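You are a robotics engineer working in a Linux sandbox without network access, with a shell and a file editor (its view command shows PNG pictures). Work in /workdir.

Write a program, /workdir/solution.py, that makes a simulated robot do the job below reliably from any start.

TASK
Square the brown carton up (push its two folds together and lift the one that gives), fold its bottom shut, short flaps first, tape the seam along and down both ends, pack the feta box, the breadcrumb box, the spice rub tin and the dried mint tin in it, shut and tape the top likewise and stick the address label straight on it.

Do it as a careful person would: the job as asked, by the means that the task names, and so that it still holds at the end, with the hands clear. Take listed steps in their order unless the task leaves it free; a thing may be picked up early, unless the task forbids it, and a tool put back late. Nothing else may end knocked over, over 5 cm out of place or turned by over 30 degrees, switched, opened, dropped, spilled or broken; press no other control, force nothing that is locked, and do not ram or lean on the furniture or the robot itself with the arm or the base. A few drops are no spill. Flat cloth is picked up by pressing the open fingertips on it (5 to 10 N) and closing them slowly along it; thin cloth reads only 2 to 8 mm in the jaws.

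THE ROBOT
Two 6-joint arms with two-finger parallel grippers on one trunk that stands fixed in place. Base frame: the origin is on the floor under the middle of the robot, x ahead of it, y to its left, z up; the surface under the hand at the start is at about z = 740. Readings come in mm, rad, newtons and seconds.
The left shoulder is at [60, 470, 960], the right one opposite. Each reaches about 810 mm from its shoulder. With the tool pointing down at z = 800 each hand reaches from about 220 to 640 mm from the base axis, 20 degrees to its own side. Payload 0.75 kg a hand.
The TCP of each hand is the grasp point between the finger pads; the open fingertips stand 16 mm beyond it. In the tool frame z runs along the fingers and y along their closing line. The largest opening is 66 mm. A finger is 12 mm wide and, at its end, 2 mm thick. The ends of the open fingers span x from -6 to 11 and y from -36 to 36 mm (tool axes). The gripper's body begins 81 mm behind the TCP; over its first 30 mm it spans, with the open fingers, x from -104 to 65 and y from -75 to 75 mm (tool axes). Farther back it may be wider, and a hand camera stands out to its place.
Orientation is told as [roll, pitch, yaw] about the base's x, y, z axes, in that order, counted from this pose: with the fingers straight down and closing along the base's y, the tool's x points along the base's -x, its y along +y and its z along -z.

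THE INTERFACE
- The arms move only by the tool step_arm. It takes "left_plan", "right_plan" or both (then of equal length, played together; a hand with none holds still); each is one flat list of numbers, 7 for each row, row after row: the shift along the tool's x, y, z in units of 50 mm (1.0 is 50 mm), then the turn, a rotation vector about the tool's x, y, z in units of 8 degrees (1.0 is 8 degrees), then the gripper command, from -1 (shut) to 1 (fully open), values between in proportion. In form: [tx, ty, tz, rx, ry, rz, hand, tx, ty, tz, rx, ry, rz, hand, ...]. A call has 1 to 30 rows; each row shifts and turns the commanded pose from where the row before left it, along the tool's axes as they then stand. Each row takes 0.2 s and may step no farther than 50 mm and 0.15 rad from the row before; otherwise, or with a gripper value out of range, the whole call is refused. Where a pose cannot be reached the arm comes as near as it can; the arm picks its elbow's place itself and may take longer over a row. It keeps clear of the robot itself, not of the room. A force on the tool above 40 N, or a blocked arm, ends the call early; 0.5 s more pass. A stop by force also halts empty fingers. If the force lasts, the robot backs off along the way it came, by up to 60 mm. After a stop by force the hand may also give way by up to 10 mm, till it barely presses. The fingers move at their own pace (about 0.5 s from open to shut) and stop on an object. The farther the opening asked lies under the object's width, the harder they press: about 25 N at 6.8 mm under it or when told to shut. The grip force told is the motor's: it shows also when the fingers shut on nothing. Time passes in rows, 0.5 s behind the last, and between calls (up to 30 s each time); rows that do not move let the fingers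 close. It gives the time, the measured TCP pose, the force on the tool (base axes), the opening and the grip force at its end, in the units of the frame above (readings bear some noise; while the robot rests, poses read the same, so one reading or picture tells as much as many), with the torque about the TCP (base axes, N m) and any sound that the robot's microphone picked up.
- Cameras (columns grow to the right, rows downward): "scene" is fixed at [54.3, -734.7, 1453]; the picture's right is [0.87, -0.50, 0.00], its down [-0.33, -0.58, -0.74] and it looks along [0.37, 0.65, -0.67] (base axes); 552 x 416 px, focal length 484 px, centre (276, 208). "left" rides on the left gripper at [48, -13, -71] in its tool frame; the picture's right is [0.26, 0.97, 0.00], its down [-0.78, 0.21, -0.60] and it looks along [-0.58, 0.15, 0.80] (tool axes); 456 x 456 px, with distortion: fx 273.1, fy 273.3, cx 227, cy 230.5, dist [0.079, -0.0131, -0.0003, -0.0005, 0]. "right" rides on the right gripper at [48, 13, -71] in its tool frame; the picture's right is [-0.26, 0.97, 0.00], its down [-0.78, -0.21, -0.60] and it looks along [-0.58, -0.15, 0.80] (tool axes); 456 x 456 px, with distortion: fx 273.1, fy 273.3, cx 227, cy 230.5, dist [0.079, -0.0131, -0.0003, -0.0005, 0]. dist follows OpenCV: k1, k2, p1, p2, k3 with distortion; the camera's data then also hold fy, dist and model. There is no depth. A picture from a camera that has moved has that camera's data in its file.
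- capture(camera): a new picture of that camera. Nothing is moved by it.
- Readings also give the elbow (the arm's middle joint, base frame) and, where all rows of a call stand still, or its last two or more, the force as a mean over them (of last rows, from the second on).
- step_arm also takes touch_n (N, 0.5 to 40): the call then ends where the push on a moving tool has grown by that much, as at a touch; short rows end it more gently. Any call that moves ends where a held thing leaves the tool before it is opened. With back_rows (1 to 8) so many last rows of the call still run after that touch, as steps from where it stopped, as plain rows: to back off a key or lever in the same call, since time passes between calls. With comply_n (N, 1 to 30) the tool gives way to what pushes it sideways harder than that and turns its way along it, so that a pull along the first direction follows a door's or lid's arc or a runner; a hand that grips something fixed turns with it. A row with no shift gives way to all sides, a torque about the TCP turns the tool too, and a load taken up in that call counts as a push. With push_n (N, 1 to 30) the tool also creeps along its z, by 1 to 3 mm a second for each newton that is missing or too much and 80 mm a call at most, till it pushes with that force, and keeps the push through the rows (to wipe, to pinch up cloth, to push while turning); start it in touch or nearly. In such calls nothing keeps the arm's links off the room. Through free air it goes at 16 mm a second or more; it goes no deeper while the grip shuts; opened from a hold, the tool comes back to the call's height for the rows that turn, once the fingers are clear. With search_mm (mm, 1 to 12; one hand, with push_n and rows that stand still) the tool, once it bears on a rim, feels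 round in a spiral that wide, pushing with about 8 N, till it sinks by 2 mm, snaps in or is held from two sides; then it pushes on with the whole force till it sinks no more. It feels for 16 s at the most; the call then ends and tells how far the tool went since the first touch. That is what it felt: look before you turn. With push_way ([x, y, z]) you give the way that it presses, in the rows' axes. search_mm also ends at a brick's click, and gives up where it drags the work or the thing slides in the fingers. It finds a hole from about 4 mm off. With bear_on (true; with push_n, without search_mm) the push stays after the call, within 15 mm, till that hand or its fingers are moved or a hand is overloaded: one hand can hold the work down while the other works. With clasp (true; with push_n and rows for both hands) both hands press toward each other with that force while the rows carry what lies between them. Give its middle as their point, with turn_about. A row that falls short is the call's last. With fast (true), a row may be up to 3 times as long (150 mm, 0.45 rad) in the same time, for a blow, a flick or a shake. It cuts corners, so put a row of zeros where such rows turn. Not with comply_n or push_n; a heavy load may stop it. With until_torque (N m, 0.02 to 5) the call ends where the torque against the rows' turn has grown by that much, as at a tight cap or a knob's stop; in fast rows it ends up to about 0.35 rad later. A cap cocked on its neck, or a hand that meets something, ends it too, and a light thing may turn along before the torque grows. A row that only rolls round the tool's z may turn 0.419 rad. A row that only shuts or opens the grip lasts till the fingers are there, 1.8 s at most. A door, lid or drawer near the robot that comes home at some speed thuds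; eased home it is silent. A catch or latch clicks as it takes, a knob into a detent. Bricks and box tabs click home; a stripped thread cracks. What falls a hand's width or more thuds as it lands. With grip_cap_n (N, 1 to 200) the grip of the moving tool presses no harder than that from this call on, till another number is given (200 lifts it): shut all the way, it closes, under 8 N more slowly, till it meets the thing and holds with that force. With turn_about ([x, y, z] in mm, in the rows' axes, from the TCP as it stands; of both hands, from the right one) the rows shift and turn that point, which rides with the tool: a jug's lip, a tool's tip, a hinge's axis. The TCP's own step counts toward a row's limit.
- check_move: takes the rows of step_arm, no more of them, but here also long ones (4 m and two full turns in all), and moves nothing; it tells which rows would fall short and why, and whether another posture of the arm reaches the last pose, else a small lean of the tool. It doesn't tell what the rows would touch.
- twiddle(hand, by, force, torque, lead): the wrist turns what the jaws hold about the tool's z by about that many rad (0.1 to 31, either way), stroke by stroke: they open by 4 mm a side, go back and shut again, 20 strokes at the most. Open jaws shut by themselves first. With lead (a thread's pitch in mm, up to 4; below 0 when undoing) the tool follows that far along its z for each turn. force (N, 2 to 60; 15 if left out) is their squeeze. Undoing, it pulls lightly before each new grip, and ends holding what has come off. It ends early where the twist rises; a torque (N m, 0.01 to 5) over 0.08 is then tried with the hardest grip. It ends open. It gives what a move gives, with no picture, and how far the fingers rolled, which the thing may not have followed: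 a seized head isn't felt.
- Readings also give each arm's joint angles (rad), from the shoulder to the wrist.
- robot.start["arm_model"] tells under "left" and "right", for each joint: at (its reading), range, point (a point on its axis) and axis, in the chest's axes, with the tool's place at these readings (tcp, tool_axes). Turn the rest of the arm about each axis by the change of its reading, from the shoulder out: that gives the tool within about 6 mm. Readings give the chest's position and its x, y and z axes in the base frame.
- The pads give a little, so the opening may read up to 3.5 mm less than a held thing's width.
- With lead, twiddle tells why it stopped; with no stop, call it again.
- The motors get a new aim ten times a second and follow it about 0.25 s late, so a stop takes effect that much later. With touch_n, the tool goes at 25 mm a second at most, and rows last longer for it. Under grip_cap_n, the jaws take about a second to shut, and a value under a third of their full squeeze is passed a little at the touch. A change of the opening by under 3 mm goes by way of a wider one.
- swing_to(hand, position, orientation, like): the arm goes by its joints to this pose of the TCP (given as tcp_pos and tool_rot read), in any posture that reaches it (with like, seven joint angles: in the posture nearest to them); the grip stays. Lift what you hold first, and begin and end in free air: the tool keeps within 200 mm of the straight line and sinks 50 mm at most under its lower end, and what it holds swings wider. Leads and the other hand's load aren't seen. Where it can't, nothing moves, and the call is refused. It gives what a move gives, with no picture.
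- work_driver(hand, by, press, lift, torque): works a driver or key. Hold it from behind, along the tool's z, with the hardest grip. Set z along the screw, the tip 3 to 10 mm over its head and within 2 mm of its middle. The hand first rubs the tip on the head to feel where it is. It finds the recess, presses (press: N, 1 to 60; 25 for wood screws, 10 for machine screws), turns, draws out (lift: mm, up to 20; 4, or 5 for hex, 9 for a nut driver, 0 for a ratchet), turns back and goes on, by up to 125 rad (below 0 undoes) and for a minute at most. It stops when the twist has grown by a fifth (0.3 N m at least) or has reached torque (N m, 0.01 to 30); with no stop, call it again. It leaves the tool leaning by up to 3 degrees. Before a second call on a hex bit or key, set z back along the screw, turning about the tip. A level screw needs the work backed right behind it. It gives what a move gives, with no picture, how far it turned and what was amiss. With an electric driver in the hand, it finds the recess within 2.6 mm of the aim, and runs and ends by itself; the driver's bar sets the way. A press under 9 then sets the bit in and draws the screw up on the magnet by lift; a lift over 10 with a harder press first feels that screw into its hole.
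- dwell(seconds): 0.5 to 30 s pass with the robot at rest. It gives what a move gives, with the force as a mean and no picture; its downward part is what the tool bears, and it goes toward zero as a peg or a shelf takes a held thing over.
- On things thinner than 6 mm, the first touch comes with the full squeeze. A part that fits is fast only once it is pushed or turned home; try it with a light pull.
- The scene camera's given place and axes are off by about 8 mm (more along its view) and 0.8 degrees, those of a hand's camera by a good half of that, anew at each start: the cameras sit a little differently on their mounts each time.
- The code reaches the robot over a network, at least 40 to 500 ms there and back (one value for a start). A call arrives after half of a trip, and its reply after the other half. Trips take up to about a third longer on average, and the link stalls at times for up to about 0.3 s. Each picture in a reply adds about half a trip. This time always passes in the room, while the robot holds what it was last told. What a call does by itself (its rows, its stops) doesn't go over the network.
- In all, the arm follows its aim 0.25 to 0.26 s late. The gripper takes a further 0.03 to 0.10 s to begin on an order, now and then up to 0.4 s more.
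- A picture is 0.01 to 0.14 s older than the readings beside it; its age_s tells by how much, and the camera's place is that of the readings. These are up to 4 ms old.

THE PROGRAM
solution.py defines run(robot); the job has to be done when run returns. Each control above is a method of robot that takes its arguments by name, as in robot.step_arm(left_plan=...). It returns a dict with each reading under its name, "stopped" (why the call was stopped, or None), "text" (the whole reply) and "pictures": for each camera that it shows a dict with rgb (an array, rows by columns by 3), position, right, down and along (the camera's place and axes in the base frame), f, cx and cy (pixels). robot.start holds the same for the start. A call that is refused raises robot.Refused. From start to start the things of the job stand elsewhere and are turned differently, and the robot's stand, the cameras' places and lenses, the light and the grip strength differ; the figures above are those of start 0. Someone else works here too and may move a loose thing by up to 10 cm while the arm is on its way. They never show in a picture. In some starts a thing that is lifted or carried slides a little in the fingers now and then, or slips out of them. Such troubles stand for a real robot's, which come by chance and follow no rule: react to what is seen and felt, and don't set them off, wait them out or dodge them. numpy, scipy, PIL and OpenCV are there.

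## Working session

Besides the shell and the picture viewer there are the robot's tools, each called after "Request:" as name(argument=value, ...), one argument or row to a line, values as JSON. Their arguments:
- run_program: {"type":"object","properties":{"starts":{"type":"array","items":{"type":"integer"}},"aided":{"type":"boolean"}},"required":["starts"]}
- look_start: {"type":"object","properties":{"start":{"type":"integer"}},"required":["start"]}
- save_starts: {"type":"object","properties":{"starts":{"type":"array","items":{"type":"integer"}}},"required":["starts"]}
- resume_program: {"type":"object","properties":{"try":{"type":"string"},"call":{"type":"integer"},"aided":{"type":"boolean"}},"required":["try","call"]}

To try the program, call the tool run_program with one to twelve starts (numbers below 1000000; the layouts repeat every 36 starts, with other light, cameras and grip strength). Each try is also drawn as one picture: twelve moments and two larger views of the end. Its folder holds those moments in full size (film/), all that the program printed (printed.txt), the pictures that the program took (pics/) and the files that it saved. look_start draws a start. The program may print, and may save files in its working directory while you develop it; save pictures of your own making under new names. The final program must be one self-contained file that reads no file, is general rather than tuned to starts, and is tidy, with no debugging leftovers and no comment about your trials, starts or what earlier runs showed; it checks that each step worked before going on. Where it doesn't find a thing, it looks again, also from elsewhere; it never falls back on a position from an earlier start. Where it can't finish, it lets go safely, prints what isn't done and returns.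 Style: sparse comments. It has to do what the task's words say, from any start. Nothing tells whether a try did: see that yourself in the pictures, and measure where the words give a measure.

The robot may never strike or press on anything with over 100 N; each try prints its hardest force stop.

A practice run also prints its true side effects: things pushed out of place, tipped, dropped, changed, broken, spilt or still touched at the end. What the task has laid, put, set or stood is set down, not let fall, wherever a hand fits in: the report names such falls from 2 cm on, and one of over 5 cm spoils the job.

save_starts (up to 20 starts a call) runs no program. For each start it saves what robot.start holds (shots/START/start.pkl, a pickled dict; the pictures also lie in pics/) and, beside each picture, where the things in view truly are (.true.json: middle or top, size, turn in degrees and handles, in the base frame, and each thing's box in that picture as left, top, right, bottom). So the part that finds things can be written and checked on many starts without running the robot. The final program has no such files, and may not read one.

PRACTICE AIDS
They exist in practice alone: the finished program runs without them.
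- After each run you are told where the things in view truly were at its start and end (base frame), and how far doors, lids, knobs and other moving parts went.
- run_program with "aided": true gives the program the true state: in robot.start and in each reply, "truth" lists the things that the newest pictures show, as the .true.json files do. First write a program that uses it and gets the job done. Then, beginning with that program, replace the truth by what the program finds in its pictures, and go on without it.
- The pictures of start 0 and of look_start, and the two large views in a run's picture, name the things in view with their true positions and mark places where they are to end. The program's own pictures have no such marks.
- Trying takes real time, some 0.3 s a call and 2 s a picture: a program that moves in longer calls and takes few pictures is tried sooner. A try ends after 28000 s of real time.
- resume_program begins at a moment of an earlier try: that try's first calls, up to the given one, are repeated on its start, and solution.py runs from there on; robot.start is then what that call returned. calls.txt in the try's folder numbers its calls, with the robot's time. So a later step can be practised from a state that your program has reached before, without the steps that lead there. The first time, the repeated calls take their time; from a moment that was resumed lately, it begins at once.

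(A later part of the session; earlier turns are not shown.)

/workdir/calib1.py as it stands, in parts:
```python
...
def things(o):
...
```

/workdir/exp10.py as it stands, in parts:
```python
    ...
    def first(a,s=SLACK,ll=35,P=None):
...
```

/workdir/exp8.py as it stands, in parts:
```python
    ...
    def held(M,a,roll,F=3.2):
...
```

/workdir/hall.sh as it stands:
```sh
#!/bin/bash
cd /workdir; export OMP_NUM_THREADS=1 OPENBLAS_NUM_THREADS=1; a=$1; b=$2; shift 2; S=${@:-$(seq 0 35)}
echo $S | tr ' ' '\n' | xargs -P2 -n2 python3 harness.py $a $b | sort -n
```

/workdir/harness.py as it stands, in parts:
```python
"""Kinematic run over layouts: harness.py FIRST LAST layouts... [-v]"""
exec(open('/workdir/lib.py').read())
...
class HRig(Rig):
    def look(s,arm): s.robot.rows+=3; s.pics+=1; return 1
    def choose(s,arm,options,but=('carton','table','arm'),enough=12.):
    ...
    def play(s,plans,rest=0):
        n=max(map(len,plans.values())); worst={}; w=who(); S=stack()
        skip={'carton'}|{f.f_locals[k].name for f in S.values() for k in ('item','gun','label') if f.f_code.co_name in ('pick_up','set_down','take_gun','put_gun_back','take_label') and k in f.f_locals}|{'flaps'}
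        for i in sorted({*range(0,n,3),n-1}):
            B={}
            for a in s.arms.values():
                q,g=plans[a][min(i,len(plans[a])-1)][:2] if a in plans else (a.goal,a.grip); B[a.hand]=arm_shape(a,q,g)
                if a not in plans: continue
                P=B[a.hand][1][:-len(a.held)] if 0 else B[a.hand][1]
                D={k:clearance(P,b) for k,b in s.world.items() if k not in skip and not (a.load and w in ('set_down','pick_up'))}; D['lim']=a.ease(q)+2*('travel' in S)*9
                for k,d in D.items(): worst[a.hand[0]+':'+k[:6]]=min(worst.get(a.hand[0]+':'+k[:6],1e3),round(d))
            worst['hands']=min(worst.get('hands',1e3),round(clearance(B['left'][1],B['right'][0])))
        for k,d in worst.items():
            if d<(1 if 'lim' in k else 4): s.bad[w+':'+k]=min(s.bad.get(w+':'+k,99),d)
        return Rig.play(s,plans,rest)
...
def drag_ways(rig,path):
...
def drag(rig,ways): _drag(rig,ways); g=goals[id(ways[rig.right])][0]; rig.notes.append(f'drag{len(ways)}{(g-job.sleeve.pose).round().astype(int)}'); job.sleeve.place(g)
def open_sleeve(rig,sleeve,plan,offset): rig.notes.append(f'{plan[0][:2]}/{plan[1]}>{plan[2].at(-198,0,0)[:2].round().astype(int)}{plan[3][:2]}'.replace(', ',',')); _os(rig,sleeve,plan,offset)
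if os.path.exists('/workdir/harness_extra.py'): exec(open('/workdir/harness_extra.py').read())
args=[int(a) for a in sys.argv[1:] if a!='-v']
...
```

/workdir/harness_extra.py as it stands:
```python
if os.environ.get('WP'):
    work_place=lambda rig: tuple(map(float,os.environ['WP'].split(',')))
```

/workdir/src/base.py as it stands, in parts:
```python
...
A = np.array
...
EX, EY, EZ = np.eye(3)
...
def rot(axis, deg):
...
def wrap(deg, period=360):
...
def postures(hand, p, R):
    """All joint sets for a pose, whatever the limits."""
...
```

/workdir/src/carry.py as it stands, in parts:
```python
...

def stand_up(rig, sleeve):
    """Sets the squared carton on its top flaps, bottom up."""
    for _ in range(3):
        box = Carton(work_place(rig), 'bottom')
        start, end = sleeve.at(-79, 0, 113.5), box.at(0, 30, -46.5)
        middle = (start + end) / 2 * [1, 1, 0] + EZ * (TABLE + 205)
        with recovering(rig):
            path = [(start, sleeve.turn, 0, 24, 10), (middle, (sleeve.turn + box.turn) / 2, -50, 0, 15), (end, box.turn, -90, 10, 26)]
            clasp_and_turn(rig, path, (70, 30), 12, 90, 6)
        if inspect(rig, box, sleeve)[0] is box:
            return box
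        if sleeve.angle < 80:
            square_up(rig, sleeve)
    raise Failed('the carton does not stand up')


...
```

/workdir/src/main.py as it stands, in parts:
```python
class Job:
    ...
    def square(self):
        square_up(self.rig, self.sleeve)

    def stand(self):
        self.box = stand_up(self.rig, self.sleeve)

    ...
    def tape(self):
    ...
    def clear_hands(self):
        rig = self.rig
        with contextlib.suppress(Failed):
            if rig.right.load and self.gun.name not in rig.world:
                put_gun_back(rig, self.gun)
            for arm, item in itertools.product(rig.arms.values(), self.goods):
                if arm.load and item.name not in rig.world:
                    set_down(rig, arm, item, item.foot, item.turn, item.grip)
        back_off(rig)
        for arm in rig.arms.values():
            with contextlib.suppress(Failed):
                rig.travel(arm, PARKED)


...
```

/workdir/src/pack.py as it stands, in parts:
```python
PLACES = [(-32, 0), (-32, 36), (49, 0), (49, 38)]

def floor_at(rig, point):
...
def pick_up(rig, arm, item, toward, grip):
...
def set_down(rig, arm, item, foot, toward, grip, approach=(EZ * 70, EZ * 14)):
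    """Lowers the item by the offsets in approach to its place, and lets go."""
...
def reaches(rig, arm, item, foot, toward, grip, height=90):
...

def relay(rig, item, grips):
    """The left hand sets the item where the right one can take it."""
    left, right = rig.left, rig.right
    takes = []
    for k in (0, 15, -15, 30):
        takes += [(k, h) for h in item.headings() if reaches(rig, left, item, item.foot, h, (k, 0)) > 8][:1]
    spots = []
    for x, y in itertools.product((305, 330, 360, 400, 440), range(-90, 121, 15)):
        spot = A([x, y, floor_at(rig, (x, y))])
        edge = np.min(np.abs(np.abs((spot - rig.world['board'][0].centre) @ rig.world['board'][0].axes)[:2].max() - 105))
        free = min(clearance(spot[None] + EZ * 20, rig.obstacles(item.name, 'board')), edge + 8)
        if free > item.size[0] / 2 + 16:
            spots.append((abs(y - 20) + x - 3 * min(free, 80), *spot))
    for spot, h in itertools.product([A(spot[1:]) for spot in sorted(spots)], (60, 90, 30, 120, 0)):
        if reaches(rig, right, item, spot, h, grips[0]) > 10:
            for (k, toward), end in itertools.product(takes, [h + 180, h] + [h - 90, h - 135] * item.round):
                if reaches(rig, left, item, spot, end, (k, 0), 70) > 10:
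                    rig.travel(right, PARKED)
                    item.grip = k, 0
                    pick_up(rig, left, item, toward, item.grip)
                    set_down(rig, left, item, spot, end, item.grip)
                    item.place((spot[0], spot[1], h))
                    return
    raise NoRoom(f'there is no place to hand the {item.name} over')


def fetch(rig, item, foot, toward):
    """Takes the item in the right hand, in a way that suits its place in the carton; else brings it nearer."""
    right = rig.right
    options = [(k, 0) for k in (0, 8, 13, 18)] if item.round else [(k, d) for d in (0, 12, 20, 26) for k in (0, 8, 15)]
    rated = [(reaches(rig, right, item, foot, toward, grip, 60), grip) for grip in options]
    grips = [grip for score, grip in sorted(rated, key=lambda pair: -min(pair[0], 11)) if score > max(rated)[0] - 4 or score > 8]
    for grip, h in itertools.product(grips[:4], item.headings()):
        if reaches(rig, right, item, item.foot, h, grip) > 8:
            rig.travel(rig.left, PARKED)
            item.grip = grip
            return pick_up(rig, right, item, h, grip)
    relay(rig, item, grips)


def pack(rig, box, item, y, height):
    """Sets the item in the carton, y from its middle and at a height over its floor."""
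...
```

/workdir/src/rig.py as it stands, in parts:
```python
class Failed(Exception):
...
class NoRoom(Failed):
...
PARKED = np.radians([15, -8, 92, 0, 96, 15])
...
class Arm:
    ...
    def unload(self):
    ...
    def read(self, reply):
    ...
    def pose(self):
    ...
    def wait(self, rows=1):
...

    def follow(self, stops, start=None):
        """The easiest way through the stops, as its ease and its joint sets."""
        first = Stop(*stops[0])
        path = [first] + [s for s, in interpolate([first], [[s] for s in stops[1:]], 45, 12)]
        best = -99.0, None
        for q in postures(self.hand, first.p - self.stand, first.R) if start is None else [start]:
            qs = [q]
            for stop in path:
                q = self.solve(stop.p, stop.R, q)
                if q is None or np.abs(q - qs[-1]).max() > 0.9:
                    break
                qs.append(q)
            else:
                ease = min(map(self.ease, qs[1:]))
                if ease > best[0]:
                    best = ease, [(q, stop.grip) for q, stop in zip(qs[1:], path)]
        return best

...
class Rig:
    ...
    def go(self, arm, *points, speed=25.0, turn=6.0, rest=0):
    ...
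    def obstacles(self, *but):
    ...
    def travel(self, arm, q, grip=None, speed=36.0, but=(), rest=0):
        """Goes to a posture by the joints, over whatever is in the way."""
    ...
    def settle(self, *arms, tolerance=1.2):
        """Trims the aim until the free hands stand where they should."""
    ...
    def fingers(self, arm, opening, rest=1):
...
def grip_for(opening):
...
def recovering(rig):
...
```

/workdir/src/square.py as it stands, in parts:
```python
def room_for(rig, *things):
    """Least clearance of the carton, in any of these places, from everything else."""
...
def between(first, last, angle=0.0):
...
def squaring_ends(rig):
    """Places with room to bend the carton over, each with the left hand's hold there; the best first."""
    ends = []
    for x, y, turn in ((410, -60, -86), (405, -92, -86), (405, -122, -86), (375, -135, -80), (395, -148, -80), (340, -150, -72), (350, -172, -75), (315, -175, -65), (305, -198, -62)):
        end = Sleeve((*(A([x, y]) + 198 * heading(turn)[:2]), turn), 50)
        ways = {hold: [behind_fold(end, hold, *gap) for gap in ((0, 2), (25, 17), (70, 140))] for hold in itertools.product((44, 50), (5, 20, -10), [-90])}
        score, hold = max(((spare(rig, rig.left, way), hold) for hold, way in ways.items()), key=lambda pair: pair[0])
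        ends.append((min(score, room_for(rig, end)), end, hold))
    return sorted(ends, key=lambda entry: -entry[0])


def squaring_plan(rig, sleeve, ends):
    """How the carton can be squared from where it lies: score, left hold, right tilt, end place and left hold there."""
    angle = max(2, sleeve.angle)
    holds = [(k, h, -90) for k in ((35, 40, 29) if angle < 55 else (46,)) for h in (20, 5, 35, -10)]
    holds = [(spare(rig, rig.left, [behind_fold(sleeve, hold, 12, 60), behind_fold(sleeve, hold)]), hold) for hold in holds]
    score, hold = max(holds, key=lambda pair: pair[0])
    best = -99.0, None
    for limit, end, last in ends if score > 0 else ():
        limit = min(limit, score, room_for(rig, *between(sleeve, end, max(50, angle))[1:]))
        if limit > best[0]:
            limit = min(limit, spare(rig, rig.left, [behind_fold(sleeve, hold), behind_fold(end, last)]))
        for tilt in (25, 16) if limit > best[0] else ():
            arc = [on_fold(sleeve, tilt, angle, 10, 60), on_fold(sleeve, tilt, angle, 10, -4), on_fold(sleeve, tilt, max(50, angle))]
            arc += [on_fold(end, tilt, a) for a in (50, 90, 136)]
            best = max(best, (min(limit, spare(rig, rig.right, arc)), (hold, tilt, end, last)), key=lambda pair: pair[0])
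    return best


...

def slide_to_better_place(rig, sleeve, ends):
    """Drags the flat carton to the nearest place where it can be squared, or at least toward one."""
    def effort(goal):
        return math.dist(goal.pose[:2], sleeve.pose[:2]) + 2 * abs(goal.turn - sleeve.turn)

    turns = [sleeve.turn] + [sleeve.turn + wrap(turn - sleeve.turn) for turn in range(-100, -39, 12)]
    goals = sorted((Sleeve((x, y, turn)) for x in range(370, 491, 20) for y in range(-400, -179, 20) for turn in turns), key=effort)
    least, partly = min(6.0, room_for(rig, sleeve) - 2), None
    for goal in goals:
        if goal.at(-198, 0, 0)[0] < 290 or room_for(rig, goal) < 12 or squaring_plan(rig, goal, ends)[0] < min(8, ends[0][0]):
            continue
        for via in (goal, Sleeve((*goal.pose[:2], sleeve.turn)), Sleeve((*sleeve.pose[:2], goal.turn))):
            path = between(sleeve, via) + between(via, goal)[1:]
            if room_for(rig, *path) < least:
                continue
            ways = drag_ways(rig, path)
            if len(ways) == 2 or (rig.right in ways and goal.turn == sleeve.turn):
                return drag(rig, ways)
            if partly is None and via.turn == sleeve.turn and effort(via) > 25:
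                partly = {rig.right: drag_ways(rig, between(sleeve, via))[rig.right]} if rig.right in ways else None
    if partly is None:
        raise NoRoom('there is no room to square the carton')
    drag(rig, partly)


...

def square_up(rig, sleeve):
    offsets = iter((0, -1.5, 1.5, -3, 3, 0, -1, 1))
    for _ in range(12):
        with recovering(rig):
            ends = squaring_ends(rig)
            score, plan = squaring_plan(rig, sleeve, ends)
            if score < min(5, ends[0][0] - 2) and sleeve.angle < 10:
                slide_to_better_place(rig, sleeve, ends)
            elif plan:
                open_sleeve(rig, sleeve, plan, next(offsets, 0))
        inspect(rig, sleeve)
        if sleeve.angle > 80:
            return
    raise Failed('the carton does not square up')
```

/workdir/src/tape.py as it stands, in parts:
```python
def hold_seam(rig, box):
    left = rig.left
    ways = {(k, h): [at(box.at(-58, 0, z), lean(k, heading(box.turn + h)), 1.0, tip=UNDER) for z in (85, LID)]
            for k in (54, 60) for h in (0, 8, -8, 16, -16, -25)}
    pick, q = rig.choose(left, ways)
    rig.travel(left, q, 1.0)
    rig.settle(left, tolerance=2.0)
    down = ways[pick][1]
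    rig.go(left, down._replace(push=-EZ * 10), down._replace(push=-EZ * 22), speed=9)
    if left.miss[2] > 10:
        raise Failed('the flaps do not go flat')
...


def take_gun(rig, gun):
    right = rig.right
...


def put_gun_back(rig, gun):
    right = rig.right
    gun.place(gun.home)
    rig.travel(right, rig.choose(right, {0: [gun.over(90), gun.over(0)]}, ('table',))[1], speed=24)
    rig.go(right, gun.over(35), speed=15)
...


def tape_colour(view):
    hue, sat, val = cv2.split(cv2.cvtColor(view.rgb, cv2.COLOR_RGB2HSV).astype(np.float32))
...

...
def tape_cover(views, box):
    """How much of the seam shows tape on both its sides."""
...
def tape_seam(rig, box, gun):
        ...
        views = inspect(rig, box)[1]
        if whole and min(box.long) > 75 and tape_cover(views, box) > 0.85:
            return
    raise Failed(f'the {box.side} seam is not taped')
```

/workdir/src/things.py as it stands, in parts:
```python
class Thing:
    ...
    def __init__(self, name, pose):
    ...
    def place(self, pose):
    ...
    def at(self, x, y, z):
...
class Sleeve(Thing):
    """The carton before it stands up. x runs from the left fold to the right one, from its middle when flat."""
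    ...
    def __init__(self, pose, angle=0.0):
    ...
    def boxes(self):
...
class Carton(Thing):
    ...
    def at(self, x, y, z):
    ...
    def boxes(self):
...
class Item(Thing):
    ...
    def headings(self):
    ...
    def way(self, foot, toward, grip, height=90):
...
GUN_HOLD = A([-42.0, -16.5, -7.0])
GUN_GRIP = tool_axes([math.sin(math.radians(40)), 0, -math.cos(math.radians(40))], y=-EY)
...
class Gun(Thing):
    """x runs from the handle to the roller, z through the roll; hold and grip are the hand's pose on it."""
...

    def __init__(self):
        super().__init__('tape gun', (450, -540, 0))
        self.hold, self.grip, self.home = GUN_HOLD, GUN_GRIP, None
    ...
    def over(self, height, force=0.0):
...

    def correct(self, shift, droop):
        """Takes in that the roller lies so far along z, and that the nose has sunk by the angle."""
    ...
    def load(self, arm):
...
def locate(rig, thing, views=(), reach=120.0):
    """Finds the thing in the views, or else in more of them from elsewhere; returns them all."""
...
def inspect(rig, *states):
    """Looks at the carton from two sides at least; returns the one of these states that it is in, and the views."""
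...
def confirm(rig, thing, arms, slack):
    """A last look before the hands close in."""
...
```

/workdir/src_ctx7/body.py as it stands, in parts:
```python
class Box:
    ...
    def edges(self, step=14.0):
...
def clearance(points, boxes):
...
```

View /workdir/v/a.png

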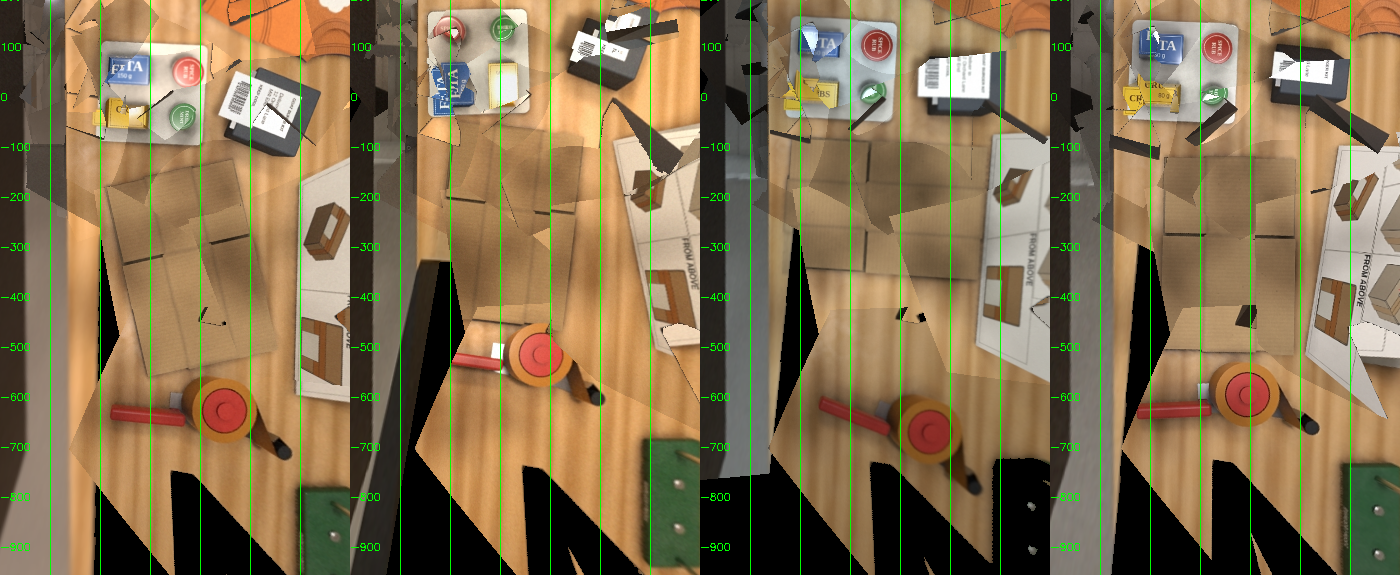

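```bash
cd /workdir && python3 - <<'E'
s=open('src/tape.py').read()
s=s.replace('''def put_gun_back(rig, gun):
    right = rig.right
    gun.place(gun.home)
''','''def lay_gun_down(rig, gun, pose):
    right = rig.right
    gun.place(pose)
''')
s=s.replace('''def tape_colour(''','''def bring_gun(rig, gun, pose):
    """Sees to it that the gun lies at the pose, whether it is in the hand or elsewhere."""
    for _ in range(5):
        if not rig.right.load:
            locate(rig, gun, reach=300)
            if math.dist(gun.pose[:2], pose[:2]) < 25 and abs(wrap(gun.turn - pose[2])) < 15:
                return
        with recovering(rig):
            if not rig.right.load:
                take_gun(rig, gun)
            lay_gun_down(rig, gun, pose)
    raise Failed('the tape gun does not lie where it should')


def tape_colour(''')
s=s.replace('''        for _ in range(3):
            if rig.right.load:
                with recovering(rig):
                    put_gun_back(rig, gun)
        locate(rig, gun, reach=300)
''','''        if gun.home is not None:
            bring_gun(rig, gun, gun.home)
''')
s=s.replace('''tape_cover(views, box) > 0.85:
            return''','''tape_cover(views, box) > 0.85:
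            gun.home = None
            return''')
open('src/tape.py','w').write(s)
s=open('src/main.py').read()
s=s.replace("put_gun_back(rig, self.gun)","lay_gun_down(rig, self.gun, self.gun.home)").replace("square_up(self.rig, self.sleeve)","square_up(self.rig, self.sleeve, self.gun)").replace("stand_up(self.rig, self.sleeve)","stand_up(self.rig, self.sleeve, self.gun)")
open('src/main.py','w').write(s)
s=open('src/carry.py').read()
s=s.replace("def stand_up(rig, sleeve):","def stand_up(rig, sleeve, gun):").replace("square_up(rig, sleeve)","square_up(rig, sleeve, gun)")
open('src/carry.py','w').write(s)
s=open('src/square.py').read()
a=s.index('def slide_to_better_place'); b=s.index('def open_sleeve')
s=s[:a]+'''def better_place(rig, sleeve, ends):
    """Ways for the hands to drag the flat carton to the nearest place where it can be squared."""
    def effort(goal):
        return math.dist(goal.pose[:2], sleeve.pose[:2]) + 2 * abs(goal.turn - sleeve.turn)

    turns = [sleeve.turn] + [sleeve.turn + wrap(turn - sleeve.turn) for turn in range(-100, -51, 12)]
    goals = sorted((Sleeve((x, y, turn)) for x in range(370, 471, 20) for y in range(-390, -189, 20) for turn in turns), key=effort)
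    least = min(6.0, room_for(rig, sleeve) - 2)
    for goal in goals:
        if goal.at(-198, 0, 0)[0] < 290 or room_for(rig, goal) < 12 or squaring_plan(rig, goal, ends, 7)[0] < 7:
            continue
        for via in (goal, Sleeve((*goal.pose[:2], sleeve.turn)), Sleeve((*sleeve.pose[:2], goal.turn))):
            path = between(sleeve, via) + between(via, goal)[1:]
            ways = drag_ways(rig, path) if room_for(rig, *path) > least else {}
            if len(ways) == 2 or (rig.right in ways and goal.turn == sleeve.turn):
                return ways


'''+s[b:]
s=s.replace('''def squaring_plan(rig, sleeve, ends):''','''def squaring_plan(rig, sleeve, ends, least=0):''')
s=s.replace('''    best = -99.0, None
    for limit, end, last in ends if score > 0 else ():
        limit = min(limit, score, room_for(rig, *between(sleeve, end, max(50, angle))[1:]))
''','''    best = least - 0.1, None
    for limit, end, last in ends:
        limit = min(limit, score)
        if limit > best[0]:
            limit = min(limit, room_for(rig, *between(sleeve, end, max(50, angle))[1:]))
''')
a=s.index('def square_up')
s=s[:a]+'''def square_up(rig, sleeve, gun):
    offsets = iter((0, -1.5, 1.5, -3, 3, 0, -1, 1))
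    for _ in range(12):
        ends = squaring_ends(rig)
        score, plan = squaring_plan(rig, sleeve, ends)
        ways = better_place(rig, sleeve, ends) if score < 5 and sleeve.angle < 10 else None
        if score < 5 and not ways and gun.centre[1] > ASIDE[1] + 30:
            bring_gun(rig, gun, ASIDE)
            continue
        with recovering(rig):
            if ways:
                drag(rig, ways)
            elif plan:
                open_sleeve(rig, sleeve, plan, next(offsets, 0))
        inspect(rig, sleeve)
        if sleeve.angle > 80:
            return
    raise Failed('the carton does not square up')
'''
s="ASIDE = (430, -730, 0)\n\n\n"+s
open('src/square.py','w').write(s)
s=open('harness.py').read()
s=s.replace("'put_gun_back'","'lay_gun_down'")
s=s.replace("if os.path.exists('/workdir/harness_extra","_lg=lay_gun_down\ndef lay_gun_down(rig,gun,pose): rig.notes+=['ASIDE']*(pose is ASIDE); _lg(rig,gun,pose)\nif os.path.exists('/workdir/harness_extra")
open('harness.py','w').write(s)
E
time ./hall.sh 1 3 25 3 5 7 11 15 16 19 26 29 32 33 34 0
```

```text
0 ok t=174 p=11 cpu=2 drag2[ 7  4 42] (29,35)/16>[ 340 -150](44,20) open_sleeve:l:breadc=-2 open_sleeve:r:tape g=1
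3 ok t=167 p=11 cpu=2 drag2[-16   1  25] (29,20)/25>[405 -92](44,5)
5 ok t=166 p=11 cpu=2 drag2[-40   8   0] (35,35)/16>[410 -60](44,5) clasp_and_turn:r=-0 open_sleeve:l:dried =3 clasp_and_turn:r:tape g=0
7 ok t=127 p=9 cpu=1 (35,20)/16>[410 -60](44,5) Trouble: the right arm finds no room to work
11 FAILED the carton does not square up t=105 p=29 cpu=52 take_gun:r=-2 ASIDE take_gun:r:lim=-2
15 ok t=207 p=15 cpu=3 ASIDE drag2[-31  -5  15] (29,35)/25>[ 315 -175](44,5) open_sleeve:l:breadc=3 open_sleeve:l:board=3
16 FAILED the tape gun does not lie where it should t=57 p=8 cpu=1 Trouble: the right arm finds no room to work
19 ok t=147 p=9 cpu=1 (40,35)/25>[ 405 -122](50,5)
25 ok t=148 p=9 cpu=1 (35,20)/16>[405 -92](44,5) open_sleeve:r:tape g=1
26 ok t=164 p=11 cpu=2 drag1[ 1 59  0] (40,35)/25>[ 375 -135](44,5)
29 ok t=202 p=15 cpu=3 ASIDE drag1[-107  -15    0] (35,20)/25>[ 315 -175](44,5)
32 ok t=127 p=9 cpu=1 (35,20)/16>[410 -60](44,5) open_sleeve:r:tape g=1 Trouble: the right arm finds no room to work
33 ok t=213 p=13 cpu=2 ASIDE (35,35)/25>[ 340 -150](44,20)
34 ok t=202 p=15 cpu=2 ASIDE drag2[-21 -56   0] (29,35)/25>[ 375 -135](44,5) open_sleeve:l:board=3
real	0m59.421s
user	1m17.758s
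sys	0m0.743s
```

```bash
cd /workdir && python3 - <<'E'
s=open('src/tape.py').read()
a=s.index('def take_gun'); b=s.index('def tape_colour')
s=s[:a]+'''def reach_gun(rig, gun, height, grip=None):
    """Takes the right hand over the gun's place; returns by how much it has to be skewed to spare the wrist."""
    ways = {skew: [gun.skewed(skew).over(z) for z in (height, 0)] for skew in (0, 7, -7, 14, -14, 21, -21)}
    skew, q = rig.choose(rig.right, ways, (gun.name, 'table', 'carton'), enough=6)
    rig.travel(rig.right, q, grip, speed=24 if rig.right.load else 36)
    return skew


def take_gun(rig, gun):
    right = rig.right
    gun.hold, gun.grip = GUN_HOLD, GUN_GRIP
    skew = reach_gun(rig, gun, 100, grip_for(48))
    confirm(rig, gun, [right], 30)
    rig.go(right, gun.skewed(skew).over(45))
    rig.settle(right)
    confirm(rig, gun, [right], 14)
    gun.home = gun.pose if gun.home is None else gun.home
    rig.go(right, gun.skewed(skew).over(0), speed=10)
    rig.settle(right)
    rig.fingers(right, 0)
    if not 17 < right.opening < 27:
        rig.fingers(right, 48)
        raise Failed('the tape gun is not in the hand')
    gun.place(gun.skewed(skew).pose)
    gun.load(right)
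    del rig.world[gun.name]
    rig.go(right, gun.over(35), speed=10)


def lay_gun_down(rig, gun, pose):
    right = rig.right
    gun.place(pose)
    gun.place(gun.skewed(reach_gun(rig, gun, 35)).pose)
    rig.settle(right, tolerance=2.5)
    with contextlib.suppress(Stopped):
        rig.go(right, gun.over(0, 3), speed=6)
    right.unload()
    rig.world[gun.name] = gun.boxes()
    rig.play({right: right.wait(2)})
    rig.fingers(right, 44)
    rig.go(right, gun.over(45), speed=12)
    rig.go(right, gun.over(100))


def bring_gun(rig, gun, pose):
    """Sees to it that the gun lies at the pose, whether it is in the hand or elsewhere."""
    for _ in range(5):
        with recovering(rig):
            if not rig.right.load:
                take_gun(rig, gun)
            lay_gun_down(rig, gun, pose)
        if not rig.right.load:
            locate(rig, gun, [rig.look(rig.right)], 300)
            if math.dist(gun.pose[:2], pose[:2]) < 30 and abs(wrap(gun.turn - pose[2])) < 25:
                return
    raise Failed('the tape gun does not lie where it should')


'''+s[b:]
s=s.replace('''        if gun.home is not None:
            bring_gun(rig, gun, gun.home)
''','''        if rig.right.load:
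            bring_gun(rig, gun, gun.home if whole and box.side == 'top' else ASIDE)
        else:
            locate(rig, gun, reach=300)
''')
s=s.replace('''            gun.home = None
''','')
s=s.replace("def hold_seam","ASIDE = (430, -730, -5)\n\n\ndef hold_seam",1)
open('src/tape.py','w').write(s)
s=open('src/things.py').read()
s=s.replace('''    def __init__(self):
        super().__init__('tape gun', (450, -540, 0))''','''    def __init__(self, pose=(450, -540, 0)):
        super().__init__('tape gun', pose)''')
s=s.replace('''    def correct(self, shift''','''    def skewed(self, angle):
        """The gun turned about the place where it is held."""
        gun = Gun((*(self.at(*self.hold) - rot(EZ, self.turn + angle) @ self.hold)[:2], self.turn + angle))
        gun.hold, gun.grip = self.hold, self.grip
        return gun

    def correct(self, shift''')
open('src/things.py','w').write(s)
s=open('src/square.py').read()
s=s.replace("ASIDE = (430, -730, 0)\n\n\n","").replace("def square_up(rig, sleeve, gun):","def square_up(rig, sleeve):")
s=s.replace('''        if score < 5 and not ways and gun.centre[1] > ASIDE[1] + 30:
            bring_gun(rig, gun, ASIDE)
            continue
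''','')
s=s.replace("((410, -60, -86), (405, -92, -86), (405, -122, -86),","((405, -95, -86), (405, -122, -86),")
open('src/square.py','w').write(s)
s=open('src/carry.py').read()
s=s.replace("def stand_up(rig, sleeve, gun):","def stand_up(rig, sleeve):").replace("square_up(rig, sleeve, gun)","square_up(rig, sleeve)")
open('src/carry.py','w').write(s)
s=open('src/main.py').read()
s=s.replace("        square_up(self.rig, self.sleeve, self.gun)","        bring_gun(self.rig, self.gun, ASIDE)\n        square_up(self.rig, self.sleeve)").replace("stand_up(self.rig, self.sleeve, self.gun)","stand_up(self.rig, self.sleeve)")
open('src/main.py','w').write(s)
s=open('src/rig.py').read()
s=s.replace('''    def follow(self, stops, start=None):
        """The easiest way through the stops, as its ease and its joint sets."""''','''    def follow(self, stops):
        """An easy way through the stops, if it can be in the present posture; as its ease and its joint sets."""''')
s=s.replace('''        for q in postures(self.hand, first.p - self.stand, first.R) if start is None else [start]:
''','''        for q in sorted(postures(self.hand, first.p - self.stand, first.R), key=lambda q: np.abs(q - self.goal).sum()):
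''')
s=s.replace("                if ease > best[0]:\n                    best = ease, [(q","                if best[0] < min(ease, 15):\n                    best = ease, [(q")
open('src/rig.py','w').write(s)
s=open('harness.py').read()
s=s.replace("rig.notes+=['ASIDE']*(pose is ASIDE); _lg(rig,gun,pose)","_lg(rig,gun,pose)")
s=s.replace("('pick_up','set_down','take_gun',","('pick_up','set_down','take_gun','reach_gun',")
open('harness.py','w').write(s)
E
time ./hall.sh 1 10
```

```text
0 FAILED the feta box is not in the carton t=577 p=55 cpu=6 drag2[-13 -16  18] (29,35)/25>[ 340 -150](44,20) Trouble: there is no place to hand the feta box over
1 ok t=1049 p=77 cpu=9 (35,35)/25>[ 340 -150](44,20) set_down:r=2 pin_aside:l:lim=-1
2 ok t=1038 p=76 cpu=13 drag2[-38 -28  16] (40,35)/25>[ 315 -175](50,20) set_down:r=2 take_label:l=2 open_sleeve:l:feta b=-1 pin_aside:l:lim=-1 take_label:hands=-1 lay_label:hands=-5
3 ok t=1059 p=79 cpu=8 drag2[ 4  1 25] (29,20)/25>[405 -95](44,5) set_down:r=2 pin_aside:l:lim=-1
4 ok t=1049 p=77 cpu=8 (29,35)/25>[405 -95](44,5) set_down:r=2 pin_aside:l:lim=-1
5 ok t=1020 p=77 cpu=8 (29,20)/25>[405 -95](44,5) set_down:r=2 pin_aside:l:lim=-1
6 ok t=1050 p=77 cpu=8 (35,20)/25>[ 340 -150](44,20) set_down:r=2 pin_aside:l:lim=-1
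7 ok t=1047 p=77 cpu=9 (35,20)/25>[405 -95](44,5) set_down:r=2 pin_aside:l:lim=-1
8 FAILED the left arm finds no room to work t=948 p=66 cpu=8 drag2[-9  2 16] (40,35)/25>[405 -95](44,5) set_down:r=2 set_down:r=2 pin_aside:l:lim=-1
9 FAILED the feta box is not in the carton t=573 p=55 cpu=6 drag2[ 1 -3 12] (35,35)/25>[ 340 -150](44,20) Trouble: there is no place to hand the feta box over
10 ok t=1017 p=76 cpu=8 drag2[  4 -14   0] (29,35)/25>[405 -95](44,5) set_down:r=-1 pin_aside:l:lim=-1
11 FAILED the carton does not square up t=100 p=30 cpu=54
12 ok t=1051 p=79 cpu=8 drag2[-43   7   0] (29,35)/25>[405 -95](44,5) set_down:r=2 pin_aside:l:lim=-1
13 ok t=1022 p=77 cpu=8 (35,5)/25>[405 -95](44,5) set_down:r=2 open_sleeve:l:feta b=2 pin_aside:l:lim=-1
14 ok t=1015 p=76 cpu=8 drag2[ -6 -23   0] (29,20)/25>[405 -95](44,5) set_down:r=-1 open_sleeve:l:feta b=-1 pin_aside:l:lim=-1
15 FAILED the feta box is not in the carton t=574 p=55 cpu=6 drag2[-31  -5  15] (29,35)/25>[ 315 -175](44,5) open_sleeve:l:breadc=3 open_sleeve:l:board=3 Trouble: there is no place to hand the feta box over
16 ok t=1036 p=76 cpu=10 drag1[-45 -82   0] (35,35)/25>[ 315 -175](44,5) set_down:r=2 open_sleeve:l:feta b=1 pin_aside:l:lim=-1
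17 ok t=1040 p=79 cpu=8 drag2[ 8 -5 11] (35,35)/25>[405 -95](44,5) set_down:r=2 pin_aside:l:lim=-1
18 FAILED the breadcrumb box is not in the carton t=632 p=62 cpu=7 drag1[-33  25   0] (40,35)/25>[ 375 -135](44,5) Trouble: there is no place to hand the breadcrumb box over
19 ok t=1023 p=77 cpu=9 (40,35)/25>[ 405 -122](50,5) set_down:r=2 pin_aside:l:lim=-1
20 ok t=1032 p=77 cpu=8 (35,35)/25>[405 -95](44,5) set_down:r=2 pin_aside:l:lim=-1
21 ok t=1029 p=77 cpu=8 (35,5)/25>[405 -95](44,5) set_down:r=2 open_sleeve:l:breadc=2 pin_aside:l:lim=-1
22 ok t=1029 p=77 cpu=8 (35,20)/25>[405 -95](44,5) set_down:r=2 pin_aside:l:lim=-1
23 FAILED the left arm finds no room to work t=948 p=67 cpu=7 (35,20)/25>[405 -95](44,5) set_down:r=2 pin_aside:l:lim=-1
24 ok t=1033 p=77 cpu=8 (35,35)/25>[ 340 -150](44,20) set_down:r=2 pin_aside:l:lim=-1
25 ok t=1045 p=77 cpu=8 (35,20)/25>[405 -95](44,5) set_down:r=2 pin_aside:l:lim=-1
26 FAILED the breadcrumb box is not in the carton t=623 p=62 cpu=6 drag1[-39  39   0] (40,20)/25>[ 375 -135](44,5) Trouble: there is no place to hand the breadcrumb box over
27 ok t=1032 p=77 cpu=8 (35,5)/25>[405 -95](44,5) set_down:r=2 pin_aside:l:lim=-1
28 ok t=1016 p=76 cpu=7 drag2[-28  -2   0] (29,35)/25>[ 340 -150](44,20) set_down:r=2 set_down:r=2 open_sleeve:l:dried =0 open_sleeve:l:spice =2 open_sleeve:l:board=2 pin_aside:l:lim=-1
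29 FAILED the feta box is not in the carton t=560 p=55 cpu=6 drag1[-107  -15    0] (35,20)/25>[ 315 -175](44,5) clasp_and_turn:r=4 Trouble: there is no place to hand the feta box over
30 FAILED the feta box is not in the carton t=557 p=55 cpu=6 drag2[-22 -45   0] (35,35)/25>[ 375 -135](44,5) open_sleeve:l:feta b=-2 Trouble: there is no place to hand the feta box over
31 ok t=1048 p=77 cpu=8 (35,20)/25>[ 340 -150](44,20) set_down:r=2 pin_aside:l:lim=-1
32 ok t=1042 p=77 cpu=8 (35,20)/25>[405 -95](44,5) set_down:r=2 pin_aside:l:lim=-1
33 ok t=1042 p=77 cpu=8 (35,35)/25>[ 340 -150](44,20) set_down:r=2 pin_aside:l:lim=-1
34 FAILED the feta box is not in the carton t=572 p=55 cpu=6 drag2[-21 -56   0] (29,35)/25>[ 375 -135](44,5) open_sleeve:l:board=3 Trouble: there is no place to hand the feta box over
35 FAILED the feta box is not in the carton t=560 p=55 cpu=6 drag2[ -7 -20   3] (29,35)/25>[ 340 -150](44,20) open_sleeve:l:spice =2 open_sleeve:l:board=3 Trouble: there is no place to hand the feta box over
real	2m49.564s
user	5m27.814s
sys	0m3.419s
```

```bash
cd /workdir && python3 - <<'E'
s=open('src/pack.py').read()
a=s.index('def relay'); b=s.index('def fetch')
s=s[:a]+'''def free_spots(rig, item):
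    """Places between the arms where the item would stand free and level, with its heading there."""
    spots = []
    for x, y, h in itertools.product((275, 300, 330, 360, 400), range(-120, 91, 15), (60,) if item.round else (45, 90, 0, 135)):
        foot = A([x, y, floor_at(rig, (x, y))])
        points = Box(foot + EZ * 20, rot(EZ, h), item.size + [12, 12, 0]).edges()
        level = {floor_at(rig, p) for p in points[points[:, 2] < foot[2] + 10]}
        free = clearance(points, rig.obstacles(item.name, 'board'))
        if len(level) == 1 and free > 4 and points[:, 0].min() > EDGE:
            spots.append((abs(y - 10) + x - 4 * min(free, 25), h, foot))
    return [spot[1:] for spot in sorted(spots, key=lambda spot: spot[0])]


def relay(rig, item, grips):
    """The left hand sets the item where the right one can take it."""
    left, right = rig.left, rig.right
    takes = []
    for k in (0, 15, -15, 30, -30):
        takes += [(k, h) for h in item.headings() if reaches(rig, left, item, item.foot, h, (k, 0)) > 8][:1]
    for h, spot in free_spots(rig, item):
        ends = [h + turn for turn in (range(0, 360, 45) if item.round else (0, 180))]
        if any(reaches(rig, right, item, spot, end, grips[0]) > 10 for end in ends):
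            for (k, toward), end in itertools.product(takes, ends):
                if reaches(rig, left, item, spot, end, (k, 0), 70) > 9:
                    rig.travel(right, PARKED)
                    item.grip = k, 0
                    pick_up(rig, left, item, toward, item.grip)
                    set_down(rig, left, item, spot, end, item.grip)
                    item.place((spot[0], spot[1], h))
                    return
    raise NoRoom(f'there is no place to hand the {item.name} over')


'''+s[b:]
s=s.replace("PLACES = [","EDGE = 238.0\nPLACES = [")
open('src/pack.py','w').write(s)
E
time ./hall.sh 3 7 0 9 15 18 26 29 30 34 35 25; python3 harness.py 4 5 25 -v | grep -A3 -B3 pin_
```

```text
0 ok t=716 p=55 cpu=8 set_down:r=2
9 FAILED the feta box is not in the carton t=573 p=55 cpu=8 Trouble: there is no place to hand the feta box over
15 FAILED the feta box is not in the carton t=574 p=55 cpu=9 Trouble: there is no place to hand the feta box over
18 FAILED the spice rub tin is not in the carton t=683 p=69 cpu=9 Trouble: there is no place to hand the spice rub tin over
25 ok t=714 p=56 cpu=7 set_down:r=2
26 ok t=711 p=55 cpu=6 set_down:r=2 set_down:r=2
29 FAILED the feta box is not in the carton t=560 p=55 cpu=8 clasp_and_turn:r=4 Trouble: there is no place to hand the feta box over
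30 ok t=703 p=55 cpu=6 set_down:r=-1
34 ok t=710 p=55 cpu=7 set_down:r=2
35 FAILED the feta box is not in the carton t=560 p=55 cpu=8 Trouble: there is no place to hand the feta box over
   pick hold_seam left 22 (54, 0)
   pick reach_gun right 24 0
   pick aim_gun right 23 0
   pick pin_aside left 13 (56, -46)
   pick reach_gun right 24 0
   pick tape_seam right 57 (28, 37.36075856896095, 0)
   pick tape_seam left 47 (38, -64.0065426834237, 0)
real	0m46.934s
user	1m18.631s
sys	0m0.897s
```

```bash
cd /workdir && cat > harness_extra.py <<'E'
if os.environ.get('WP'):
    work_place=lambda rig: tuple(map(float,os.environ['WP'].split(',')))
if os.environ.get('RELAY'):
    _relay=relay
    def relay(rig,item,grips):
        try: return _relay(rig,item,grips)
        except NoRoom: pass
        w=lambda *a: print(*a,file=sys.stderr)
        w(item.name,item.pose.round(),'grips',grips,'box',job.box.pose)
        w('takes',[(k,round(h),round(reaches(rig,rig.left,item,item.foot,h,(k,0)))) for k in (0,15,-15,30,-30) for h in item.headings()[:2]])
        for h,spot in free_spots(rig,item)[:14]:
            ends=[h+t for t in (range(0,360,45) if item.round else (0,180))]
            f=lambda arm,e,g,z:(round(arm.follow(item.way(spot,e,g,z))[0]),round(reaches(rig,arm,item,spot,e,g,z)))
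            w(spot,h,'R',[f(rig.right,e,grips[0],90) for e in ends],'L',[max((f(rig.left,e,(k,0),70) for e in ends),key=lambda p:p[1]) for k in (0,15,-15,30)])
        sys.exit()
E
for s in 9 18 29; do RELAY=1 python3 harness.py 6 7 $s; done
```

```text
feta box [325. 101.  12.] grips [(0, 26), (0, 20)] box [ 394. -215.  -52.]
takes [(0, 12, 18), (0, 192, 18), (15, 12, 16), (15, 192, 16), (-15, 12, 19), (-15, 192, 19), (30, 12, 16), (30, 192, 16), (-30, 12, 18), (-30, 192, 18)]
[330.  90. 748.] 0 R [(-99, -99), (-99, -99)] L [(33, 9), (36, 11), (36, 11), (34, 13)]
[330.  90. 748.] 90 R [(-99, -99), (-99, -99)] L [(30, 18), (23, 16), (31, 19), (21, 16)]
spice rub tin [423.  68.   2.] grips [(13, 0)] box [ 394. -215.  -52.]
takes [(0, 2, 20), (0, 32, 20), (15, 2, 18), (15, 32, 18), (-15, 2, 11), (-15, 32, 17), (30, 2, 18), (30, 32, 14), (-30, 2, -99), (-30, 32, 11)]
[300. -45. 740.] 60 R [(30, -1), (33, -1), (28, -2), (23, -2), (-99, -99), (23, -2), (28, -2), (33, 1)] L [(13, 13), (19, 2), (22, 22), (26, 18)]
[300. -60. 740.] 60 R [(29, -2), (35, -2), (30, -2), (25, -2), (-99, -99), (25, 1), (30, 1), (35, -2)] L [(9, 5), (16, -1), (19, 19), (18, 9)]
[330. -45. 740.] 60 R [(32, -2), (31, -2), (25, -2), (20, -2), (-99, -99), (20, -1), (26, -1), (31, -2)] L [(8, 1), (19, 3), (19, 16), (19, 2)]
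[300. -75. 740.] 60 R [(27, -2), (35, -1), (32, -2), (27, -2), (-99, -99), (27, 1), (32, 0), (34, -2)] L [(2, -1), (13, -2), (16, 11), (20, -1)]
feta box [360.  63.  -3.] grips [(0, 26), (0, 20)] box [ 379.  -265.   -49.5]
takes [(0, -3, 18), (0, 177, 18), (15, -3, 16), (15, 177, 16), (-15, -3, 19), (-15, 177, 19), (30, -3, 16), (30, 177, 9), (-30, -3, 9), (-30, 177, 18)]
[360.  60. 748.] 0 R [(-99, -99), (-99, -99)] L [(26, 18), (30, 16), (19, 18), (31, 14)]
[360.  45. 748.] 0 R [(-99, -99), (9, 3)] L [(24, 5), (17, 5), (17, 6), (6, 2)]
[360.  75. 748.] 0 R [(-99, -99), (-99, -99)] L [(28, 18), (32, 16), (22, 19), (33, 16)]
[360.  60. 748.] 90 R [(-99, -99), (8, 8)] L [(26, 18), (17, 16), (32, 19), (25, 16)]
[400.  60. 748.] 90 R [(-99, -99), (-99, -99)] L [(22, 1), (11, -1), (28, -1), (30, -4)]
[400.  45. 748.] 90 R [(-99, -99), (-99, -99)] L [(19, 0), (7, 0), (7, 0), (29, -5)]
```

```bash
cd /workdir && sed -i "s/        w(item.name,item.pose.round()/        w({k:[(b.centre.round(),b.half) for b in v][:1] for k,v in rig.world.items()}); w(item.name,item.pose.round()/" harness_extra.py; RELAY=1 python3 harness.py 6 7 18 2>&1 | head -1; python3 - <<'E'
import pickle,numpy as np
np.set_printoptions(suppress=True,precision=0,linewidth=200)
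L=pickle.load(open('/workdir/lay0.pkl','rb'))
for s in range(36): print(s,*[L[s][k] for k in ('feta box','breadcrumb box','spice rub tin','dried mint tin')])
E
```

```text
{'leaflet': [(array([ 753., -280.,  871.]), array([  5., 215., 165.]))], 'spice rub tin': [(array([423.,  68., 767.]), array([27., 27., 19.]))], 'dried mint tin': [(array([327.,  64., 769.]), array([25., 25., 21.]))], 'address label': [(array([589.,  -7., 778.]), array([59. , 60. , 37.5]))], 'carton': [(array([ 329., -265.,  792.]), array([118.  ,   2.  ,  52.25]))], 'board': [(array([372., 121., 744.]), array([112., 112.,   4.]))], 'tape gun': [(array([ 466., -723.,  769.]), array([53.5, 53. , 29. ]))], 'feta box': [(array([ 369., -235.,  762.]), array([42.5, 26. , 18. ]))], 'breadcrumb box': [(array([ 369., -235.,  800.]), array([45., 25., 20.]))]}
0 [331. 144.   2.] [335.  49.   2.] [441. 148. -88.] [445.  52. -88.]
1 [328. 136.  81.] [422. 120.  81.] [346. 244.  -9.] [440. 229.  -9.]
2 [296.  18.  80.] [390.   2.  80.] [314. 126. -10.] [409. 110. -10.]
3 [428. 229. -94.] [332. 236. -94.] [420. 120. 176.] [324. 127. 176.]
4 [333. 263. -11.] [316. 168. -11.] [ 441.  242. -101.] [ 424.  148. -101.]
5 [337. 256.   3.] [342. 160.   3.] [447. 261. -87.] [452. 165. -87.]
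6 [337. 238.  -1.] [336. 142.  -1.] [447. 237. -91.] [446. 141. -91.]
7 [425. 255. 177.] [431. 351. 177.] [315. 261.  87.] [321. 357.  87.]
8 [430. 212. -94.] [335. 218. -94.] [424. 102. 176.] [328. 108. 176.]
9 [325. 101.  12.] [345.   7.  12.] [433. 124. -78.] [453.  30. -78.]
10 [ 411.  109. -178.] [ 407.  205. -178.] [301. 105.  92.] [297. 201.  92.]
11 [335. 109.  -3.] [330.  14.  -3.] [445. 103. -93.] [439.   7. -93.]
12 [392. 209. 177.] [397. 304. 177.] [283. 214.  87.] [288. 310.  87.]
13 [385. 123.  95.] [481. 131.  95.] [376. 233.   5.] [472. 240.   5.]
14 [ 423.  110. -173.] [ 411.  205. -173.] [314.  96.  97.] [302. 191.  97.]
15 [327. 109.  -3.] [323.  13.  -3.] [437. 104. -93.] [433.   8. -93.]
16 [308.  27.  92.] [403.  30.  92.] [304. 136.   2.] [400. 139.   2.]
17 [459. 255. -78.] [366. 234. -78.] [ 483.  148. -168.] [ 390.  127. -168.]
18 [418. 178. -88.] [322. 174. -88.] [ 423.   68. -178.] [ 327.   64. -178.]
19 [329.  91.  97.] [425. 102.  97.] [317. 200.   7.] [412. 211.   7.]
20 [426. 320. -87.] [331. 314. -87.] [ 433.  210. -177.] [ 337.  204. -177.]
21 [309. 223.   2.] [312. 127.   2.] [419. 226. -88.] [422. 130. -88.]
22 [323. 254.   4.] [330. 158.   4.] [433. 262. -86.] [440. 166. -86.]
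23 [401. 250. -75.] [308. 225. -75.] [ 430.  144. -165.] [ 337.  118. -165.]
24 [336. 210. -10.] [319. 115. -10.] [ 444.  191. -100.] [ 427.   96. -100.]
25 [443. 239. -92.] [347. 243. -92.] [439. 129. 178.] [343. 133. 178.]
26 [390.  73. 176.] [396. 169. 176.] [280.  80.  86.] [286. 176.  86.]
27 [ 443.  182. -175.] [ 435.  277. -175.] [333. 172.  95.] [325. 268.  95.]
28 [396. 186. -95.] [300. 194. -95.] [386.  76. 175.] [291.  84. 175.]
29 [360.  63.  -3.] [354. -33.  -3.] [470.  57. -93.] [464. -39. -93.]
30 [ 483.   80. -174.] [ 473.  176. -174.] [374.  69.  96.] [364. 164.  96.]
31 [428. 270. -97.] [332. 283. -97.] [414. 161. 173.] [318. 173. 173.]
32 [308. 243.  85.] [404. 235.  85.] [318. 353.  -5.] [413. 344.  -5.]
33 [340. 174.  84.] [436. 165.  84.] [351. 284.  -6.] [446. 274.  -6.]
34 [322. 155.   6.] [332.  59.   6.] [431. 166. -84.] [441.  70. -84.]
35 [ 420.   38. -177.] [ 415.  133. -177.] [310.  32.  93.] [305. 128.  93.]
```

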